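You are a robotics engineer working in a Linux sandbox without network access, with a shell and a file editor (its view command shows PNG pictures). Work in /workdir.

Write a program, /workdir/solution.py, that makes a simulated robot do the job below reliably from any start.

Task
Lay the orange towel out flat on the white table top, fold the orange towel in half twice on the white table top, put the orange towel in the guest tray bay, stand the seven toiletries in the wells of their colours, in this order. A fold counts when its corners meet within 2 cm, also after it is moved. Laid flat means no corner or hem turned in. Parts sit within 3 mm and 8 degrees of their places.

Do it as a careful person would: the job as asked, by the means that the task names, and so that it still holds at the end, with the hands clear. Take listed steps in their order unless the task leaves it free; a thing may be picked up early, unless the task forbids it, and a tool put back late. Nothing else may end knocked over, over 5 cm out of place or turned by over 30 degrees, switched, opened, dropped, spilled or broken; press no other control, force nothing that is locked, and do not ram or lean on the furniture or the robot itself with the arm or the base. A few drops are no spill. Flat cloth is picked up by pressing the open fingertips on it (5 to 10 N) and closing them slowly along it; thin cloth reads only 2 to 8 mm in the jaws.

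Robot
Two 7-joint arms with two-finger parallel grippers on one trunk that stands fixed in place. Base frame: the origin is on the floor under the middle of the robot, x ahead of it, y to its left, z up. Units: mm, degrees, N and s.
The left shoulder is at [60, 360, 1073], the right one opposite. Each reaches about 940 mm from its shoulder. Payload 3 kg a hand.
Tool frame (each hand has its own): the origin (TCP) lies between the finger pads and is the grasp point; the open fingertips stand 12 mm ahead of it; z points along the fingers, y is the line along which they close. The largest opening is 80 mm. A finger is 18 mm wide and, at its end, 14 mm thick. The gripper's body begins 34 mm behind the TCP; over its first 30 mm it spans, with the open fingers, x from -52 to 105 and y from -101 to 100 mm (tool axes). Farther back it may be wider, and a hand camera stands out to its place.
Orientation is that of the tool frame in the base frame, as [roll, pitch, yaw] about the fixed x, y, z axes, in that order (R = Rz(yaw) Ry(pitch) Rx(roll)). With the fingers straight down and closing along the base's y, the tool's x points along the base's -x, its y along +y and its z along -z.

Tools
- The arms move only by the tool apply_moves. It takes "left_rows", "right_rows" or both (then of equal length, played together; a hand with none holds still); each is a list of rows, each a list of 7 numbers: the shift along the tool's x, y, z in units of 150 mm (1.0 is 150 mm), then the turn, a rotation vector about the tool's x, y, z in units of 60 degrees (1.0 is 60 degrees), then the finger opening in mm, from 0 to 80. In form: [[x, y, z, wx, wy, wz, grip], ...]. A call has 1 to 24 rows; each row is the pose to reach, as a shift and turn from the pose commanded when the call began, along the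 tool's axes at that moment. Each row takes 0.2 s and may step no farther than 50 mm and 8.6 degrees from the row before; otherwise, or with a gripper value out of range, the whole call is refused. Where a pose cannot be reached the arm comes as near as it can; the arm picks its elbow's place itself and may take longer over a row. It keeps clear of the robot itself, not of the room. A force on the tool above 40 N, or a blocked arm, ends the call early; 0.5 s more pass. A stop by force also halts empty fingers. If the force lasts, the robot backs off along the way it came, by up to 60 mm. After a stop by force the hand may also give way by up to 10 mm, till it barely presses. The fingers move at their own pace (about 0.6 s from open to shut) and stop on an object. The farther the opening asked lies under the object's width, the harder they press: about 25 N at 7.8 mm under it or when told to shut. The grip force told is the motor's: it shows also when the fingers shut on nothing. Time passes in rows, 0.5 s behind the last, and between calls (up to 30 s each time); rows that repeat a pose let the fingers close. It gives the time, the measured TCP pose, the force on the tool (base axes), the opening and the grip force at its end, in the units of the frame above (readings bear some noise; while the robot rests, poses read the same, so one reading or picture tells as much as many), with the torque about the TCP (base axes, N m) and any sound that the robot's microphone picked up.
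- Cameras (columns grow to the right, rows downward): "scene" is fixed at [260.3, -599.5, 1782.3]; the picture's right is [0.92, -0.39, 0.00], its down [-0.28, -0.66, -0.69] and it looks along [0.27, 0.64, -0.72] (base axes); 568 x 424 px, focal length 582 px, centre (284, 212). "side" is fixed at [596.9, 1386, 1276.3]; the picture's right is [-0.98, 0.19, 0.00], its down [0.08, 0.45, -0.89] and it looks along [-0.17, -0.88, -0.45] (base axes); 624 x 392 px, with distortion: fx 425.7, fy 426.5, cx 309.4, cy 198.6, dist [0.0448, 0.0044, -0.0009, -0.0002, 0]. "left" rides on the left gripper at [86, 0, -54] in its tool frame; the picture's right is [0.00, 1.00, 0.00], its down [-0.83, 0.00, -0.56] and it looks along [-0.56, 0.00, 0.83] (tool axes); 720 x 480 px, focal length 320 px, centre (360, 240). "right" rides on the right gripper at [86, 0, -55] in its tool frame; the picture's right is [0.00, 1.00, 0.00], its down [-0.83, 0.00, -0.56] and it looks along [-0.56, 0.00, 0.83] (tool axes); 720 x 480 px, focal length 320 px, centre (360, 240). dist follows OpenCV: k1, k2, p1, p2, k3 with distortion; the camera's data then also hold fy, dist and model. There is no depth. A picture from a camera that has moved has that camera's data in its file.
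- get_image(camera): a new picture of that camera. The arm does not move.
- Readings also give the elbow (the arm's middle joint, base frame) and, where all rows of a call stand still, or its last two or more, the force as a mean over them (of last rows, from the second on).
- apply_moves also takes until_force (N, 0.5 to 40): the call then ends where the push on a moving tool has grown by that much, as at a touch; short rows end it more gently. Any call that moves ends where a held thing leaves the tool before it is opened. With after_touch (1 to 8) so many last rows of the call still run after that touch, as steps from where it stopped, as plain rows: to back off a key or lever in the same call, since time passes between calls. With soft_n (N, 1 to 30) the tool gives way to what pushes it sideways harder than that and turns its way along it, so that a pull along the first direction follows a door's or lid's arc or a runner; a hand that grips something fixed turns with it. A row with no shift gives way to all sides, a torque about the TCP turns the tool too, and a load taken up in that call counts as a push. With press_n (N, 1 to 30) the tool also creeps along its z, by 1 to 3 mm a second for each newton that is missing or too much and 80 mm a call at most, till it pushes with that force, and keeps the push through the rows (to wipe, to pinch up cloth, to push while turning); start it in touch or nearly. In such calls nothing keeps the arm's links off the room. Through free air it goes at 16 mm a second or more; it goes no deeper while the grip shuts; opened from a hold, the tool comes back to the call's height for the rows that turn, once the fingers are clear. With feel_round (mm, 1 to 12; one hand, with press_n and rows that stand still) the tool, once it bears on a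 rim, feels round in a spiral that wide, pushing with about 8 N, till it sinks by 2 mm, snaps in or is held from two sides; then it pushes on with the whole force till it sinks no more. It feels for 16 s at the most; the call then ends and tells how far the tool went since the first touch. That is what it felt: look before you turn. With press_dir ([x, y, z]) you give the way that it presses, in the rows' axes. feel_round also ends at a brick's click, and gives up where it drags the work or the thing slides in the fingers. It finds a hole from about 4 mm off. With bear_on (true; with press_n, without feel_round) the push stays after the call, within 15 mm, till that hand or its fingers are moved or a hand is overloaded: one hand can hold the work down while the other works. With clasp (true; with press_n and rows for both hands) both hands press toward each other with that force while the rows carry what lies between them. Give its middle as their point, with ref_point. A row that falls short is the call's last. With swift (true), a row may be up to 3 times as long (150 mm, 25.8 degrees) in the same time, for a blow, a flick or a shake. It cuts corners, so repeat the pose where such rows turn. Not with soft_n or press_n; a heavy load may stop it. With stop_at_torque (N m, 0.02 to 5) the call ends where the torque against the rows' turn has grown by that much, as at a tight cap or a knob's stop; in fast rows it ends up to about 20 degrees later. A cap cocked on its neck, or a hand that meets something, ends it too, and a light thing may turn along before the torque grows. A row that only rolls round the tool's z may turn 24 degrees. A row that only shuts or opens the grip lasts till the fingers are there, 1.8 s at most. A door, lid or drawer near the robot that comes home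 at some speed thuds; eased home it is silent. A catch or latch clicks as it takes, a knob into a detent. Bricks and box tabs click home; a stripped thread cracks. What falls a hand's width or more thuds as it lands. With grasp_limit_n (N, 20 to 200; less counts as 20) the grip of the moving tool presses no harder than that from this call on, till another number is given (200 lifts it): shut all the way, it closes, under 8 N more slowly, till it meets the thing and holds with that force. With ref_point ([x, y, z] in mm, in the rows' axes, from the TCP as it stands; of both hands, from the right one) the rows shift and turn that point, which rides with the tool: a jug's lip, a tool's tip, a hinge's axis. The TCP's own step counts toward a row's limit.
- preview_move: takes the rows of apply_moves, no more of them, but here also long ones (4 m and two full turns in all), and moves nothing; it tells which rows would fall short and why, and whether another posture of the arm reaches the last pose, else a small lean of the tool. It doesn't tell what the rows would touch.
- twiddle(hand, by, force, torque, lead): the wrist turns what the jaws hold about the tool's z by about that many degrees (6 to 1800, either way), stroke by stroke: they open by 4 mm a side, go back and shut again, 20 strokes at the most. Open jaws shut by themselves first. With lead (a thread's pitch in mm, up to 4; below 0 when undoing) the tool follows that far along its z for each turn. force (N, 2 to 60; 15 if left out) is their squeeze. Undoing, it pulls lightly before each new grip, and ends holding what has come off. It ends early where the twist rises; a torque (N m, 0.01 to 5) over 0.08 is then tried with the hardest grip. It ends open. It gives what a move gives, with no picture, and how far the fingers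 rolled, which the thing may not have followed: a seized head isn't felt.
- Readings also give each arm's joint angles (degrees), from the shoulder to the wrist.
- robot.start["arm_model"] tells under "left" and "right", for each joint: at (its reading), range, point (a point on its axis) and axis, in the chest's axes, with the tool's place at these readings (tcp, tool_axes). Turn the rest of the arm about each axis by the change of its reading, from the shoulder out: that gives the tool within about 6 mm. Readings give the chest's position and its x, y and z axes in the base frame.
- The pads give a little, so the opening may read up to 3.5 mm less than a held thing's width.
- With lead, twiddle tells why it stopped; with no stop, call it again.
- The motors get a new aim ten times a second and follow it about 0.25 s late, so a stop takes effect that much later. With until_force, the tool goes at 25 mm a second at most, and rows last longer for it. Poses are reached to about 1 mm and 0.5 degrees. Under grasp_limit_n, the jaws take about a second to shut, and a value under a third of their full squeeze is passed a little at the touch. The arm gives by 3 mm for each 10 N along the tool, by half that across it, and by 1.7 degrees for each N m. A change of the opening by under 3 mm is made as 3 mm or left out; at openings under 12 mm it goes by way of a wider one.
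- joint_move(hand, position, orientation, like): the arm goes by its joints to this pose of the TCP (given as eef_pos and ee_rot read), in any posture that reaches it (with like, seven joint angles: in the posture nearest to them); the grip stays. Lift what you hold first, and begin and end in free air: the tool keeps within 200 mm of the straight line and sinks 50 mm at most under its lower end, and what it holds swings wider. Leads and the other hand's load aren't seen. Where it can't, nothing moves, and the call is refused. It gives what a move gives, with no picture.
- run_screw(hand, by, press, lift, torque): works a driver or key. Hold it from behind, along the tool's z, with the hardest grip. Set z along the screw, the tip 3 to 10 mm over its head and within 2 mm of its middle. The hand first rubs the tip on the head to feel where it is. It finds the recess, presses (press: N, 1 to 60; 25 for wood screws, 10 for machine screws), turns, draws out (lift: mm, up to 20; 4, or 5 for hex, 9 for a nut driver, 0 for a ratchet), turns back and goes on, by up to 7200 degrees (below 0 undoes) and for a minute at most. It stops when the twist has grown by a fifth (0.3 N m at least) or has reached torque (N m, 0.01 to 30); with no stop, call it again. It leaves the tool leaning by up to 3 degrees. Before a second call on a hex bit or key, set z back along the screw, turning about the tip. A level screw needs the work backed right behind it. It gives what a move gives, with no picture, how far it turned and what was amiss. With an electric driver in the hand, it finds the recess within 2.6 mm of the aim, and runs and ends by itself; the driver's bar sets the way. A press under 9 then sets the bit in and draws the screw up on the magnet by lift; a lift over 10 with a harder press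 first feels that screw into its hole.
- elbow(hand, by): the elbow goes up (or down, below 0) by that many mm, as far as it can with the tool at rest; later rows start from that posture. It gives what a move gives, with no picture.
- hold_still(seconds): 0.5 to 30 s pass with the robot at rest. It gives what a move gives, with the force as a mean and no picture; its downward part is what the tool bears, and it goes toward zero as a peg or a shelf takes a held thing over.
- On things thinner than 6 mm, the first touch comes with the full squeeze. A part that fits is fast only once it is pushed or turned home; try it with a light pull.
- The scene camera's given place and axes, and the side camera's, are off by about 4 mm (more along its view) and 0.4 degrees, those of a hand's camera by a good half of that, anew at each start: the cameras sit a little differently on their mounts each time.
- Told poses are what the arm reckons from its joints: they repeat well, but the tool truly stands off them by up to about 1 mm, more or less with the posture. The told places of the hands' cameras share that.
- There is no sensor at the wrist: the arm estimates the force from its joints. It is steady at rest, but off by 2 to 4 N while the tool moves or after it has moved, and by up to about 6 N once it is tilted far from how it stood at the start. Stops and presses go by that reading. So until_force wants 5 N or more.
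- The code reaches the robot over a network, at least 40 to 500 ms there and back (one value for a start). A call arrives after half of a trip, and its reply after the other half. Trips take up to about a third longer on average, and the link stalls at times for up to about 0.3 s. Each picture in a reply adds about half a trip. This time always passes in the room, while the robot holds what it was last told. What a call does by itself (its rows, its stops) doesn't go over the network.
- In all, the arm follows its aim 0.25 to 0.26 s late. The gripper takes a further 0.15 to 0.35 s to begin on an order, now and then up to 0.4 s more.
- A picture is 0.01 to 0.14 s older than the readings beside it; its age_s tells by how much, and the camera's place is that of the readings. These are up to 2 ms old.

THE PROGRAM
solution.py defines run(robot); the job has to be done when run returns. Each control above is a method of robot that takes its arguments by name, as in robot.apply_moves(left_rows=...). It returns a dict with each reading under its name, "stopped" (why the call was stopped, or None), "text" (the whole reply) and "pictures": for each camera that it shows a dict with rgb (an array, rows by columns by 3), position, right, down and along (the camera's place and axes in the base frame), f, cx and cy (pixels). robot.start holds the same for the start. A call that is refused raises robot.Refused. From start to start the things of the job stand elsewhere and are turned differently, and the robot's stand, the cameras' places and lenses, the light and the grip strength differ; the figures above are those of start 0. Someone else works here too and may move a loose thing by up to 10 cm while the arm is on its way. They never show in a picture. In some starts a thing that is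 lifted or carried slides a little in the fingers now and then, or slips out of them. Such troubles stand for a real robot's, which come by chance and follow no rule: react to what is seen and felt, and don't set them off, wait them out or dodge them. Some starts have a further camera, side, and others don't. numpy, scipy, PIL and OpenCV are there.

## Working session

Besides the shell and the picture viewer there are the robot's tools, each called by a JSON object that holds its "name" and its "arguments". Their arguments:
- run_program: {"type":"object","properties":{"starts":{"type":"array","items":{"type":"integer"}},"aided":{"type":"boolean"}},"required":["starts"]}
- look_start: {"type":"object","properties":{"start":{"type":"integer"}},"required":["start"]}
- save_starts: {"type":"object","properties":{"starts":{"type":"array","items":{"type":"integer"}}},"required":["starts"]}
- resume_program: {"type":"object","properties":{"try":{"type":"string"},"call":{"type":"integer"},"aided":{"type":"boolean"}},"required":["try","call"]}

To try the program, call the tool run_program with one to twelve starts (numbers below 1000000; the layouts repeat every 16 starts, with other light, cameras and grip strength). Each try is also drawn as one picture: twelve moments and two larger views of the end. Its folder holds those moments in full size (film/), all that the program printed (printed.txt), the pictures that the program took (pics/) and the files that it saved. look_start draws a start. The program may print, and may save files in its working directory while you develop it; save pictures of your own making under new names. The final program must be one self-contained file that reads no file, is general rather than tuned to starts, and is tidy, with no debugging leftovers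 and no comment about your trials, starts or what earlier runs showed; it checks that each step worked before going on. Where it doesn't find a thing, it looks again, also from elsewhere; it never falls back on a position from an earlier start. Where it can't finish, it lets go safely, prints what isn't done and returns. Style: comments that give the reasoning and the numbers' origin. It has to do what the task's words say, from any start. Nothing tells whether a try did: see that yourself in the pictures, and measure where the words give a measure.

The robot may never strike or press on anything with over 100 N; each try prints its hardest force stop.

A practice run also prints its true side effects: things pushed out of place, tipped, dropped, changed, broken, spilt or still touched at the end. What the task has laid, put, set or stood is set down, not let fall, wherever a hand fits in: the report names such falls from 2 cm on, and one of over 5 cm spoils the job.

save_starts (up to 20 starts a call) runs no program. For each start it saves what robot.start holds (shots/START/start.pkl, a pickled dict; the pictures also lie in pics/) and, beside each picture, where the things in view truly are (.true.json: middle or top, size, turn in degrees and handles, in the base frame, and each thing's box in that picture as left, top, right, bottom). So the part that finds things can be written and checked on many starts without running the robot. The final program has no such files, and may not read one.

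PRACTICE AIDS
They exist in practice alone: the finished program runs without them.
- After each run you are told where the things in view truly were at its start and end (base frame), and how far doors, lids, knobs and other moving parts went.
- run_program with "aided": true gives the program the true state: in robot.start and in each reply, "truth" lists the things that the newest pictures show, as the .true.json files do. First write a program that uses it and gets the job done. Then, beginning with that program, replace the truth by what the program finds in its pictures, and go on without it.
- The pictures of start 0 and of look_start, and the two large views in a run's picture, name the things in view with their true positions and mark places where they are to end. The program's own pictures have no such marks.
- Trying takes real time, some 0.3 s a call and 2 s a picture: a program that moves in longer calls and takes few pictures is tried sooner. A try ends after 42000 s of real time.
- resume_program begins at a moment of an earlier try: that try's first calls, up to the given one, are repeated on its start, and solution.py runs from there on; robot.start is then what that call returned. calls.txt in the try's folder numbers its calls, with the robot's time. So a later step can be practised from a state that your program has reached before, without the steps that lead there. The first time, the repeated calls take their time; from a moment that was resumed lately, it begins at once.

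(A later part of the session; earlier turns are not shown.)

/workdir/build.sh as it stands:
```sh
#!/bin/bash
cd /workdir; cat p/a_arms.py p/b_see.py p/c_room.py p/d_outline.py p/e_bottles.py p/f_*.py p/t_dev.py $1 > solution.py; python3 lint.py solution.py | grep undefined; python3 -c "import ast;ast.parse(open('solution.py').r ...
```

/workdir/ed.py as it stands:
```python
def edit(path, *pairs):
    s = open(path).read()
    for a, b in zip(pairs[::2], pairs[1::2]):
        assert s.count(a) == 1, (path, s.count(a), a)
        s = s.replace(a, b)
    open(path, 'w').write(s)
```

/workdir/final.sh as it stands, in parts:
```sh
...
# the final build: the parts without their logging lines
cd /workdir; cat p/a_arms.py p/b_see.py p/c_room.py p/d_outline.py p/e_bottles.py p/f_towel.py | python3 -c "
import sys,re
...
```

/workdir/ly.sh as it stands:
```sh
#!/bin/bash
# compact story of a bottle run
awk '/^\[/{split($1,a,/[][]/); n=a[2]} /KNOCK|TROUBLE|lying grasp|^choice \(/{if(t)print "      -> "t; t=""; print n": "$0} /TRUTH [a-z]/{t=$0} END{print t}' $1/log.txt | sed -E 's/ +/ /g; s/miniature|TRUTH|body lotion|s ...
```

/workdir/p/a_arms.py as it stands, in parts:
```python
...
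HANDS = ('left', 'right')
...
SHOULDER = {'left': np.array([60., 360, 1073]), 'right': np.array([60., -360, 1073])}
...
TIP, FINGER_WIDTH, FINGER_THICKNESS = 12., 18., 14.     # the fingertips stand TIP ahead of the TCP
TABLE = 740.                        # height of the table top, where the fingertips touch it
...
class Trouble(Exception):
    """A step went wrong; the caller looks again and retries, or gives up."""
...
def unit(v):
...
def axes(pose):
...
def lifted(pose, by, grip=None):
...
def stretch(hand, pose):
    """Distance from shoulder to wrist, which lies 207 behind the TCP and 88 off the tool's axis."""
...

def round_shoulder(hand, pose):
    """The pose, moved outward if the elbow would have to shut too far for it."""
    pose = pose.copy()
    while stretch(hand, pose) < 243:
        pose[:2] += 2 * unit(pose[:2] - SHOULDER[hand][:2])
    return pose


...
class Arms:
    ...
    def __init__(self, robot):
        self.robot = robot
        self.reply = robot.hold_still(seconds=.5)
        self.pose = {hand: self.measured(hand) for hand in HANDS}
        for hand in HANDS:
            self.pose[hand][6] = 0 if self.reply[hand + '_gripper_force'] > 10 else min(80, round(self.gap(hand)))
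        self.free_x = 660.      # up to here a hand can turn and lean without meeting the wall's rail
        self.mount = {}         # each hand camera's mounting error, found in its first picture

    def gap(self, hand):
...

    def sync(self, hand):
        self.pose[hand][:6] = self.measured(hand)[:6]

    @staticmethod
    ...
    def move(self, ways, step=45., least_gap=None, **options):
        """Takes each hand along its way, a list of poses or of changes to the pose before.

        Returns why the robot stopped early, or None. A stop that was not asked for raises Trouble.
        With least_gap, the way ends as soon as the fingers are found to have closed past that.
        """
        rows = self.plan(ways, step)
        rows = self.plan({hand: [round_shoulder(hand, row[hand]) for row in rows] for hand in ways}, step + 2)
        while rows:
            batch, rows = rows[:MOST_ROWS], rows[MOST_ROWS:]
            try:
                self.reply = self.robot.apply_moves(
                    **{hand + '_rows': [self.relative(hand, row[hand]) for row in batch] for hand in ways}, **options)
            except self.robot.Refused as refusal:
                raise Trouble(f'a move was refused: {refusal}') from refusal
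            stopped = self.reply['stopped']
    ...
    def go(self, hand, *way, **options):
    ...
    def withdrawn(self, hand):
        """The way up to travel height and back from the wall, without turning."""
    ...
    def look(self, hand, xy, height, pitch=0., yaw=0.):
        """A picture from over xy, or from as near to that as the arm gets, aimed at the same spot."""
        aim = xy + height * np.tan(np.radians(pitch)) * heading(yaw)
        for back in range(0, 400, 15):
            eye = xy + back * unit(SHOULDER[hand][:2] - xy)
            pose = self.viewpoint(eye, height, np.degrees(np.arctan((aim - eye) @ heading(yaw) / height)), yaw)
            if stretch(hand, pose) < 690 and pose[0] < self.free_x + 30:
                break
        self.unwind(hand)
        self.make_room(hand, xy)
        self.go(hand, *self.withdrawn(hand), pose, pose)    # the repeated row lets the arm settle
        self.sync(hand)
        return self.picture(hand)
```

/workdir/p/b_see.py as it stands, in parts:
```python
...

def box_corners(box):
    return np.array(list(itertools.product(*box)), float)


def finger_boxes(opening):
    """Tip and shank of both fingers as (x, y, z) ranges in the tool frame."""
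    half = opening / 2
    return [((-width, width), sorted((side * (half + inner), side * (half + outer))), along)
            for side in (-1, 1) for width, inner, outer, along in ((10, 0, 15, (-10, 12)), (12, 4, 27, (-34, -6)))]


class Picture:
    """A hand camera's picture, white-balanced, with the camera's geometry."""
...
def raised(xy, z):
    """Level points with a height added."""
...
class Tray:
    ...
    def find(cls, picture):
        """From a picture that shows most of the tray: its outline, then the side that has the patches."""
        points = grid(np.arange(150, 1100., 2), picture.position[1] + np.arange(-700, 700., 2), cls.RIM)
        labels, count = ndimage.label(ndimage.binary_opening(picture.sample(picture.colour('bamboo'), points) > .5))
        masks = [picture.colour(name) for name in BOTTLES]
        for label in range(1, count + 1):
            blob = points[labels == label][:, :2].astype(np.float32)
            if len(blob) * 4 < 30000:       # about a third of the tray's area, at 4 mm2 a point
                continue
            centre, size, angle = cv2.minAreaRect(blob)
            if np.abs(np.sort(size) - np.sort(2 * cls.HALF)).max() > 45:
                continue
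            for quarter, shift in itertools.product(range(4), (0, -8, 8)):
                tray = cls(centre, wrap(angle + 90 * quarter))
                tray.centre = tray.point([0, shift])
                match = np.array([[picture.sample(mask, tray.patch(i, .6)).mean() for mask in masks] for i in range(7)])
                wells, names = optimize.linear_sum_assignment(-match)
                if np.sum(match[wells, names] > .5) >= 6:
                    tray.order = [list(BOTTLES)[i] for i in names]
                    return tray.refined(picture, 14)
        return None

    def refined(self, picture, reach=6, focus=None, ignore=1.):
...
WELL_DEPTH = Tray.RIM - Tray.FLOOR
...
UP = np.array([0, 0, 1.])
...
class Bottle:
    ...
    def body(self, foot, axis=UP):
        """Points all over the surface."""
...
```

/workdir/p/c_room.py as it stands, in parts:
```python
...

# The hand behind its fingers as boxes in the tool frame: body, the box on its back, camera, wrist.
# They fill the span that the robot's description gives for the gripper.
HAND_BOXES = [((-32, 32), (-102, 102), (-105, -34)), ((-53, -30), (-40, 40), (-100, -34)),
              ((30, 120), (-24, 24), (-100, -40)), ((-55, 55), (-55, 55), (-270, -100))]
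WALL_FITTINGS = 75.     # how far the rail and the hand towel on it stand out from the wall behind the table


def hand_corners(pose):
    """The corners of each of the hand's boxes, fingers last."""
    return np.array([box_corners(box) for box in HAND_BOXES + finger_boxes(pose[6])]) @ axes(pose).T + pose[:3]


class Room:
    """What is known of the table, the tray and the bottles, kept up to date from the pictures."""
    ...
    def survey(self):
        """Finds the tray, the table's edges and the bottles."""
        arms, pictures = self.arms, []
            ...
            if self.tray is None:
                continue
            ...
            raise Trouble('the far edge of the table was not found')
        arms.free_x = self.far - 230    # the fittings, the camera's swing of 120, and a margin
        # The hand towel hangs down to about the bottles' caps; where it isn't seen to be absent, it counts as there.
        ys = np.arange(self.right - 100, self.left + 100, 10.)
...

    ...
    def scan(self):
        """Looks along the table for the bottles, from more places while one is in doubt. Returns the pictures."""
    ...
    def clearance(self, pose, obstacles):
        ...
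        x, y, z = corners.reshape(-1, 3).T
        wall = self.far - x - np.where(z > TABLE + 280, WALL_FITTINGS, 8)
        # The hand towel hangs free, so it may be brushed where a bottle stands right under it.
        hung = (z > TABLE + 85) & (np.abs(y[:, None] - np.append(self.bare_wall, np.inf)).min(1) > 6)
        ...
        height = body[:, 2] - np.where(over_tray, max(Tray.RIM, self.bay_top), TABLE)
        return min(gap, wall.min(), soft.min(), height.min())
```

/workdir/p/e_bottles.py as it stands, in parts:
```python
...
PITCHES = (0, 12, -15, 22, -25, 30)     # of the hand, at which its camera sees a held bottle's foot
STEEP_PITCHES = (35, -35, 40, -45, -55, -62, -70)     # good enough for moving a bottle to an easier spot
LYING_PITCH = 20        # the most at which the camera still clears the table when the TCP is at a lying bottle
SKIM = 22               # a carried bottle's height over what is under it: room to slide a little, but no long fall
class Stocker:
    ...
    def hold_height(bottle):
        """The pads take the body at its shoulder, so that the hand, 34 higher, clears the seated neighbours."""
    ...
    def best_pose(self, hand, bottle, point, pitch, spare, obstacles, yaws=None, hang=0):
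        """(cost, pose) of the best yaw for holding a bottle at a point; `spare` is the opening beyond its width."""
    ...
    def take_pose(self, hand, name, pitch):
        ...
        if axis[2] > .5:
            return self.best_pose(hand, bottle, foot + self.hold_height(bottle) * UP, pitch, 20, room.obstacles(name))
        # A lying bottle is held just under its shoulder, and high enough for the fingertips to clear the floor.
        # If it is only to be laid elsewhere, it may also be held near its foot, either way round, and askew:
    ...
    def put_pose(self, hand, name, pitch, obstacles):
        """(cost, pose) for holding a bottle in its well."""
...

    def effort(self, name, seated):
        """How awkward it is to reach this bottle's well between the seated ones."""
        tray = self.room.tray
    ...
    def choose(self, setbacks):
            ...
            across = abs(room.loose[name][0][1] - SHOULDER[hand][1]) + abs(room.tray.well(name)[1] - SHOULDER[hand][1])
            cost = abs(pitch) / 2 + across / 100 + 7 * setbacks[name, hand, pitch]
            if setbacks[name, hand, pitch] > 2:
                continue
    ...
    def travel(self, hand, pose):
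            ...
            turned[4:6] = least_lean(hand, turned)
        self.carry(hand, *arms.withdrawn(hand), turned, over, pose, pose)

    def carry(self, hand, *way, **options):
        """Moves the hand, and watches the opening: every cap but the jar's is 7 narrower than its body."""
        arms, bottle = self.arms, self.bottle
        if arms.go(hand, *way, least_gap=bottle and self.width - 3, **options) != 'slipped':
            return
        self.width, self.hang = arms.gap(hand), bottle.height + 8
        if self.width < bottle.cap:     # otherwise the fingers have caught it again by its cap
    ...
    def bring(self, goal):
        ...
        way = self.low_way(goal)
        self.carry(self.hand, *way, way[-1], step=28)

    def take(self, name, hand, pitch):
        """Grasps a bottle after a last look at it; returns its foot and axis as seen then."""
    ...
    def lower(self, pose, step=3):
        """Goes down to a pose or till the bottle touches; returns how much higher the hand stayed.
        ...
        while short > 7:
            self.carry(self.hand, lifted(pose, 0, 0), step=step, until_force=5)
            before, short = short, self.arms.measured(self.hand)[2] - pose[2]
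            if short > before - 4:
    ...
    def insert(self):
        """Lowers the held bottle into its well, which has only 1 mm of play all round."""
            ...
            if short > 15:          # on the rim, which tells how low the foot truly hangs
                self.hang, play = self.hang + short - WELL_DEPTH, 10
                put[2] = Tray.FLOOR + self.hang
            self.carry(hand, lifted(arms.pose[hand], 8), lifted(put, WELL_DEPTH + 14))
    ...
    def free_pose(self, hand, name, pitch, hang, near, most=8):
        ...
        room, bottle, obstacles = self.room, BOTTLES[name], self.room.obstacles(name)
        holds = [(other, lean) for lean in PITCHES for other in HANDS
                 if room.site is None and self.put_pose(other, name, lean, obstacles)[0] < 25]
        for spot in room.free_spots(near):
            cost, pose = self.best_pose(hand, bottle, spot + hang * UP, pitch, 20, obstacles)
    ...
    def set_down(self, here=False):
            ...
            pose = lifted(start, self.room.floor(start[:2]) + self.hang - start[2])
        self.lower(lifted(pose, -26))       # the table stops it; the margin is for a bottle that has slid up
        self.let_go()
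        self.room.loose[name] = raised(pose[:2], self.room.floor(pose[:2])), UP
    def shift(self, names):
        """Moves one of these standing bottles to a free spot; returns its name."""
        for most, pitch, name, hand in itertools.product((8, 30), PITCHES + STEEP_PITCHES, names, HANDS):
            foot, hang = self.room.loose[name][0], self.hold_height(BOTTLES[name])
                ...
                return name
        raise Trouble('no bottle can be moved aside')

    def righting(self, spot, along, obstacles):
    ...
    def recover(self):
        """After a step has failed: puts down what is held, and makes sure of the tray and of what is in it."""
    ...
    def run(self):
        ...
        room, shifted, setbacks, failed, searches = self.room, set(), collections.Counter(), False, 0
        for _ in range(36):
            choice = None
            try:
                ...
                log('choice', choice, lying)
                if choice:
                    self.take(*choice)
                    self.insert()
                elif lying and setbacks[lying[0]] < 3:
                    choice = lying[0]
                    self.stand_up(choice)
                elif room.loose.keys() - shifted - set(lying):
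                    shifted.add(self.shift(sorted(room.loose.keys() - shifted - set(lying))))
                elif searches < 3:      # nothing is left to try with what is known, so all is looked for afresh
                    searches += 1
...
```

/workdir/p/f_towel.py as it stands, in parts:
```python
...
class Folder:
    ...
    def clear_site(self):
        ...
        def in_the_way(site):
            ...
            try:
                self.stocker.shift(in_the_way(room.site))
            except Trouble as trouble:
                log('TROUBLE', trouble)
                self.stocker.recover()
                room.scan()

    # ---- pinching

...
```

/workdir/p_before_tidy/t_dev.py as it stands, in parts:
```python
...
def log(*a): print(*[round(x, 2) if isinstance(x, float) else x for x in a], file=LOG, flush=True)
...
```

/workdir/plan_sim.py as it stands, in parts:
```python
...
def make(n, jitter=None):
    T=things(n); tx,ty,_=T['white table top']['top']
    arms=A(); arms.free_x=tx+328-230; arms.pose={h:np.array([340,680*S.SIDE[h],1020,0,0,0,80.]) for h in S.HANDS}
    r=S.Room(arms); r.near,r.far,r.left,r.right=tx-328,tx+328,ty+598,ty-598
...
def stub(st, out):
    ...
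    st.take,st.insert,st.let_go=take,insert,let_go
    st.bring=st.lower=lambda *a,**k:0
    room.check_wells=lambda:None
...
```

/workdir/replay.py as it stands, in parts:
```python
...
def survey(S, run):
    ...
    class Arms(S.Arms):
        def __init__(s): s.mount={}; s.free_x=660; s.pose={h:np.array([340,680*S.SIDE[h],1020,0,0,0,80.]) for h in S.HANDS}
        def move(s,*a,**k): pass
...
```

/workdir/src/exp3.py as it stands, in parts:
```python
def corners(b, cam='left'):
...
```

```bash
cd /workdir && cat > e3.py <<'EOF'
from ed import edit
edit('p/b_see.py',
'''def box_corners(box):
    return np.array(list(itertools.product(*box)), float)


def finger_boxes(opening):
    """Tip and shank of both fingers as (x, y, z) ranges in the tool frame."""
    half = opening / 2
    return [((-width, width), sorted((side * (half + inner), side * (half + outer))), along)
            for side in (-1, 1) for width, inner, outer, along in ((10, 0, 15, (-10, 12)), (12, 4, 27, (-34, -6)))]


''', '')
edit('p/c_room.py',
'''# The hand behind its fingers as boxes in the tool frame: body, the box on its back, camera, wrist.
# They fill the span that the robot's description gives for the gripper.
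HAND_BOXES = [((-32, 32), (-102, 102), (-105, -34)), ((-53, -30), (-40, 40), (-100, -34)),
              ((30, 120), (-24, 24), (-100, -40)), ((-55, 55), (-55, 55), (-270, -100))]
WALL_FITTINGS = 75.     # how far the rail and the hand towel on it stand out from the wall behind the table


def hand_corners(pose):
    """The corners of each of the hand's boxes, fingers last."""
    return np.array([box_corners(box) for box in HAND_BOXES + finger_boxes(pose[6])]) @ axes(pose).T + pose[:3]


''', '',
'''        arms.free_x = self.far - 230    # the fittings, the camera's swing of 120, and a margin
''',
'''        arms.wall = self.far
''',
'''        wall = self.far - x - np.where(z > TABLE + 280, WALL_FITTINGS, 8)
''', '',
'''        return min(gap, wall.min(), soft.min(), height.min())
''',
'''        return min(gap, self.arms.wall_room(corners), soft.min(), height.min())
''')
edit('p/a_arms.py',
'''def round_shoulder(hand, pose):
    """The pose, moved outward if the elbow would have to shut too far for it."""
    pose = pose.copy()
    while stretch(hand, pose) < 243:
        pose[:2] += 2 * unit(pose[:2] - SHOULDER[hand][:2])
    return pose
''',
'''# The hand behind its fingers as (x, y, z) ranges in the tool frame: body, the box on its back, camera, wrist.
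# They fill the span that the robot's description gives for the gripper.
HAND_BOXES = [((-32, 32), (-102, 102), (-105, -34)), ((-53, -30), (-40, 40), (-100, -34)),
              ((30, 120), (-24, 24), (-100, -40)), ((-55, 55), (-55, 55), (-270, -100))]
WALL_FITTINGS = 75.     # how far the rail and the hand towel on it stand out from the wall behind the table


def box_corners(box):
    return np.array(list(itertools.product(*box)), float)


def finger_boxes(opening):
    """Tip and shank of both fingers, given like HAND_BOXES."""
    half = opening / 2
    return [((-width, width), sorted((side * (half + inner), side * (half + outer))), along)
            for side in (-1, 1) for width, inner, outer, along in ((10, 0, 15, (-10, 12)), (12, 4, 27, (-34, -6)))]


def hand_corners(pose):
    """The corners of each of the hand's boxes, fingers last."""
    return np.array([box_corners(box) for box in HAND_BOXES + finger_boxes(pose[6])]) @ axes(pose).T + pose[:3]
''',
'''        self.free_x = 660.      # up to here a hand can turn and lean without meeting the wall's rail
        self.mount = {}         # each hand camera's mounting error, found in its first picture
''',
'''        self.wall = 880.        # its x; till it has been seen, the hands stay well inside their reach
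        self.mount = {}         # each hand camera's mounting error, found in its first picture

    @property
    def free_x(self):
        """Up to here an upright hand can turn freely: the camera swings 120 wide, and 35 is left to spare."""
        return self.wall - WALL_FITTINGS - 155

    def wall_room(self, corners):
        """How far the hand's corners are from the wall and from its rail, which is higher than 280."""
        return np.min(self.wall - corners[..., 0] - np.where(corners[..., 2] > TABLE + 280, WALL_FITTINGS, 8))

    def guarded(self, hand, pose):
        """The pose, moved off the wall, and outward if the elbow would have to shut too far for it."""
        pose = pose.copy()
        pose[0] += min(self.wall_room(hand_corners(pose)), 0)
        while stretch(hand, pose) < 243:
            pose[:2] += 2 * unit(pose[:2] - SHOULDER[hand][:2])
        return pose
''',
'''[round_shoulder(hand, row[hand]) for row in rows]''', '''[self.guarded(hand, row[hand]) for row in rows]''',
'''            if stretch(hand, pose) < 690 and pose[0] < self.free_x + 30:
''',
'''            if stretch(hand, pose) < 690 and pose[0] < self.free_x + 30 and self.wall_room(hand_corners(pose)) > 5:
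''',
'''    def sync(self, hand):
''',
'''    def sync(self, hand):
        """Rows are relative, so half a degree of error adds up to millimetres over a long way; this ends that."""
''')
edit('p/e_bottles.py',
'''            return self.best_pose(hand, bottle, foot + self.hold_height(bottle) * UP, pitch, 20, room.obstacles(name))
''',
'''            # Steeply slanted pads also hold a bottle that is a little ahead of the TCP, which adds to the reach.
            point, inward = foot + self.hold_height(bottle) * UP, raised(unit((SHOULDER[hand] - foot)[:2]), 0)
            for short in (0, 4, 8) if pitch in STEEP_PITCHES else (0,):
                cost, pose = self.best_pose(hand, bottle, point + short * inward, pitch, 20, room.obstacles(name))
                if pose is not None:
                    break
            return cost + short, pose
''',
'''    def effort(self, name, seated):
''',
'''    def holds(self, name):
        """The (hand, pitch) that suit a bottle's well; those with the camera hanging low only if no others do.

        A low camera makes the hand pass high over the other bottles, and a bottle that slips from there falls over.
        """
        obstacles = self.room.obstacles(name)
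        holds = [(hand, pitch) for pitch in PITCHES for hand in HANDS
                 if self.put_pose(hand, name, pitch, obstacles)[0] < 25]
        return [(hand, pitch) for hand, pitch in holds if pitch < 20] or holds

    def effort(self, name, seated):
''',
'''        self.carry(hand, *arms.withdrawn(hand), turned, over, pose, pose)
''',
'''        self.carry(hand, *arms.withdrawn(hand), turned, over, pose, pose)
        arms.sync(hand)
''',
'''        """Moves the hand, and watches the opening: every cap but the jar's is 7 narrower than its body."""
        arms, bottle = self.arms, self.bottle
        if arms.go(hand, *way, least_gap=bottle and self.width - 3, **options) != 'slipped':
            return
''',
'''        """As Arms.go, and watches the opening: every cap but the jar's is 7 narrower than its body."""
        arms, bottle = self.arms, self.bottle
        stopped = arms.go(hand, *way, least_gap=bottle and self.width - 3, **options)
        if stopped != 'slipped':
            return stopped
''',
'''        self.carry(self.hand, *way, way[-1], step=28)
''',
'''        self.carry(self.hand, *way, way[-1], step=28)
        self.arms.sync(self.hand)
''',
'''            self.carry(self.hand, lifted(pose, 0, 0), step=step, until_force=5)
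            before''',
'''            if not self.carry(self.hand, lifted(pose, 0, 0), step=step, until_force=5):
                return 0.
            before''',
'''                self.hang, play = self.hang + short - WELL_DEPTH, 10
''',
'''                self.hang, play = min(self.hang + short - WELL_DEPTH, self.bottle.height + TIP), 10
''',
'''        holds = [(other, lean) for lean in PITCHES for other in HANDS
                 if room.site is None and self.put_pose(other, name, lean, obstacles)[0] < 25]
''',
'''        holds = self.holds(name) if room.site is None else []
''',
'''        self.lower(lifted(pose, -26))       # the table stops it; the margin is for a bottle that has slid up
''',
'''        # The table stops it. The aim lies lower, since the bottle may have slid in the fingers either way.
        self.lower(lifted(pose, min(self.hold_height(self.bottle) - self.hang, 0) - 26))
''',
'''        """Moves one of these standing bottles to a free spot; returns its name."""
''',
'''        """Moves one of these standing bottles to a free spot; returns its name, or None if there is no room to."""
''',
'''        raise Trouble('no bottle can be moved aside')
''',
'''        return None
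''',
'''                if choice:
                    self.take(*choice)
                    self.insert()
''',
'''                unshifted = sorted(room.loose.keys() - shifted - set(lying))
                if choice and choice[0] in unshifted and choice[1:] not in self.holds(choice[0]):
                    self.shift(choice[:1])      # to where it can be taken in a better way
                    shifted.add(choice[0])
                elif choice:
                    self.take(*choice)
                    self.insert()
''',
'''                elif room.loose.keys() - shifted - set(lying):
                    shifted.add(self.shift(sorted(room.loose.keys() - shifted - set(lying))))
''',
'''                elif name := self.shift(unshifted):
                    shifted.add(name)
''',
'''        for _ in range(36):
''', '''        for _ in range(45):
''')
edit('p/f_towel.py',
'''            try:
                self.stocker.shift(in_the_way(room.site))
            except Trouble as trouble:
                log('TROUBLE', trouble)
                self.stocker.recover()
                room.scan()
''',
'''            try:
                if self.stocker.shift(in_the_way(room.site)):
                    continue
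            except Trouble as trouble:
                log('TROUBLE', trouble)
                self.stocker.recover()
            room.scan()
''')
EOF
python3 e3.py && sed -i 's/arms=A(); arms.free_x=tx+328-230;/arms=S.Arms.__new__(S.Arms); arms.wall=tx+328;/' plan_sim.py && sed -i 's/s.free_x=660;/s.wall=880;/' replay.py && sed -i 's/    st.bring=st.lower=lambda \*a,\*\*k:0/    st.bring=st.lower=lambda *a,**k:0/' plan_sim.py && ./build.sh p/t_full.py && grep -n "free_x" cov.py cov2.py | head; (python3 plan_sim.py 0 0 1 2 3 4 5 6 7 > /tmp/a.txt & python3 plan_sim.py 0 8 9 10 11 12 13 14 15 > /tmp/b.txt; wait); cat /tmp/a.txt /tmp/b.txt
```

```text
0 [272. 230.] (yelL) | yelR redR pinR whiR purL12 greL bluL12 ok 14s
1 [402. -20.] | bluR redR pinR12 greR12 yelR12 whiR12 purR ok 7s
2 [302. 110.] | pinR bluR greR redR-25 whiR-15 (purR22) purR (yelR12) yelR ok 13s
3 [372.  10.] (pinR) | pinR purR greR redR bluR yelR12 whiR12 ok 7s
4 [332.  70.] (purL) | bluR pinR greR yelR redR12 (whiL) whiR12 (purL) purR-25 ok 9s
5 [312. 100.] | pinR bluR greR12 (whiL) (purR12) (redR12) redR-25 whiR-15 purR (yelR22) yelR ok 15s
6 [402.  10.] (pinR) | yelR redR bluR pinR whiR purR (greR30) greR ok 7s
7 [372. 110.] | greR bluR redR12 whiR12 yelR12 (pinR22) pinR purR ok 9s
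8 [352.  20.] (greR) (whiR) | greR pinR yelR bluR (redR12) redR-15 whiR purR ok 8s
9 [342.  50.] (whiR) | yelR pinR greR bluR redR12 whiR purR ok 8s
10 [432.  10.] (greR) | whiR greR yelR12 pinR12 purR12 redR12 (bluR-25) bluR12 ok 8s
11 [362. -10.] (whiR) (redR) | yelR greR redR12 whiR (bluR22) bluR (pinR12) pinR purR ok 9s
12 [402.   0.] | pinR redR yelR bluR greR (purR22) (whiR35) whiR purR ok 7s
13 [362.   0.] (purR) (redR) | pinR yelR bluR greR (redR) redR22 (whiR22) whiR-15 purR ok 8s
14 [342.  50.] (bluR) | bluR yelR12 greR12 (pinR22) pinR (redR) redR-25 whiR-15 purR12 ok 12s
15 [342. 130.] (greL) | pinR yelR redR12 whiL purR12 (bluR22) bluR (greL) greR22 ok 13s
```

```bash
cd /workdir && python3 - <<'EOF'
from ed import edit
edit('p/e_bottles.py', '''            cost = abs(pitch) / 2 + across / 100 + 7 * setbacks[name, hand, pitch]
''', '''            cost = abs(pitch) / 2 + 8 * (pitch > LOW_CAMERA) + across / 100 + 7 * setbacks[name, hand, pitch]
''', '''if pitch < 20] or holds''', '''if pitch < LOW_CAMERA] or holds''',
'''LYING_PITCH = 20 ''', '''LOW_CAMERA = 18         # beyond this pitch the camera hangs lower than the TCP
LYING_PITCH = 20 ''')
EOF
cat p/t_lying.py; ./build.sh p/t_lying.py; sed -n 190,196p runs/057_start110/calls.txt
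```

```text
def run(robot):
    arms = Arms(Spy(robot)); room = Room(arms)
    try:
        for h in HANDS: arms.go(h, dict(grip=80))
        room.survey(); room.check_wells(); room.upset = set(BOTTLES); room.loose = {}
        Stocker(room).run()
    except Exception as e:
        log(traceback.format_exc()); print('FAIL', repr(e))
190 470.1 s apply_moves
191 471.9 s apply_moves
192 473.8 s apply_moves
193 477.2 s apply_moves
194 477.4 s get_image
195 481.6 s apply_moves
196 481.8 s get_image
```

{"name": "resume_program", "arguments": {"try": "057_start110", "call": 192, "aided": true}}

```text
start 110: the program ran to its end; ended at 856 s after 166 calls; force stops 0; side effects: none; picture: runs/058_start110/film.png
truly, at the start (base frame, mm): orange towel middle [461.0, 124.0, 762.0], its own corners [[398.0, 102.0, 743.0], [449.0, 6.0, 746.0], [574.0, 244.0, 744.0], [373.0, 146.0, 753.0]], 26% lying open; white table top top [565.0, -10.0, 740.0], turned -90.0 degrees; guest tray bay top [440.0, -268.0, 746.0], turned -90.0 degrees; green shampoo miniature middle [760.0, -66.0, 782.0], turned 88.0 degrees; yellow conditioner miniature middle [741.0, -126.0, 782.0], turned 91.0 degrees; blue shower gel miniature middle [643.0, -218.0, 777.0], turned 143.0 degrees; pink body lotion miniature middle [821.0, -288.0, 777.0], turned 35.0 degrees; purple bath foam miniature middle [754.0, -478.0, 785.0], turned 65.0 degrees; white hand wash miniature middle [696.0, -399.0, 779.0], turned -58.0 degrees; red face cream pot middle [679.0, -484.0, 765.0], turned 37.0 degrees; bamboo guest tray middle [440.0, -300.0, 753.0], turned -90.0 degrees; hand towel middle [832.0, -56.0, 965.0], its own corners [[837.0, -196.0, 828.0], [844.0, 84.0, 835.0],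 [824.0, 76.0, 853.0], [824.0, -194.0, 859.0]], 8% lying open
truly, at the end (base frame, mm): orange towel middle [444.0, -268.0, 759.0], its own corners [[564.0, -210.0, 755.0], [566.0, -207.0, 749.0], [563.0, -210.0, 772.0], [568.0, -214.0, 761.0]], 26% lying open; white table top top [565.0, -10.0, 740.0], turned -90.0 degrees; guest tray bay top [440.0, -268.0, 746.0], turned -90.0 degrees; green shampoo miniature middle [576.0, -417.0, 788.0], turned -132.0 degrees; yellow conditioner miniature middle [530.0, -418.0, 788.0], turned 31.0 degrees; blue shower gel miniature middle [485.0, -417.0, 783.0], turned 143.0 degrees; pink body lotion miniature middle [441.0, -417.0, 783.0], turned 119.0 degrees; purple bath foam miniature middle [394.0, -419.0, 790.0], turned 105.0 degrees; white hand wash miniature middle [350.0, -418.0, 785.0], turned 23.0 degrees; red face cream pot middle [304.0, -418.0, 771.0], turned 150.0 degrees; bamboo guest tray middle [440.0, -300.0, 753.0], turned -90.0 degrees
```

```bash
cd /workdir && ./ly.sh runs/058_start110 | cut -c1-170; grep -n "   lying" runs/058_start110/log.txt | cut -c1-150
```

```text
51: lying grasp 33.26 0 right [ 631.2 -324.5 756.5 13.5 0. 0. 48. ]
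53: TROUBLE the pink bottle is not where it was
55: choice ('pink', 'right', 0) []
57: TROUBLE the pink bottle is not where it was
78: choice ('red', 'right', -25) ['pink']  ->  red  [305, -417, 771.0] 1
92: choice ('white', 'right', -15) ['pink']  ->  white   [350, -418, 785.0] 0
109: lying grasp 15.58 0 right [ 665. -311. 756.5 17.3 0. 0. 48. ]  ->  pink   [709, -311, 756.0] 90
122: lying grasp 4.71 20 right [ 708.2 -320.7 756.5 81.4 3. 19.8 48. ]  ->  pink   [716, -306, 777.0] 0
134: choice ('pink', 'right', 0) []  ->  pink   [441, -418, 783.0] 1
150: choice ('purple', 'right', 0) []
  purple   [394, -419, 790.0] 0

60:   lying [ 675.9 -313.7  756. ] [-1.  -0.2  0. ] 0.68
61:   lying grasp 33.26 0 right [ 631.2 -324.5  756.5   13.5    0.     0.    48. ]
153:   lying [ 680.2 -306.2  756. ] [-1.  -0.3  0. ] 0.6
154:   lying grasp 15.58 0 right [ 665.  -311.   756.5   17.3    0.     0.    48. ]
157:   lying [ 684.1 -312.5  756. ] [-1.  -0.2  0. ] 0.6
174:   lying [ 715.  -275.2  756. ] [-0.1 -1.   0. ] 0.77
175:   lying grasp 4.71 20 right [ 708.2 -320.7  756.5   81.4    3.    19.8   48. ]
178:   lying [ 714.6 -277.1  756. ] [-0.2 -1.   0. ] 0.89
```

```bash
cd /workdir && ./build.sh p/t_full.py
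```

```text
(no output)
```

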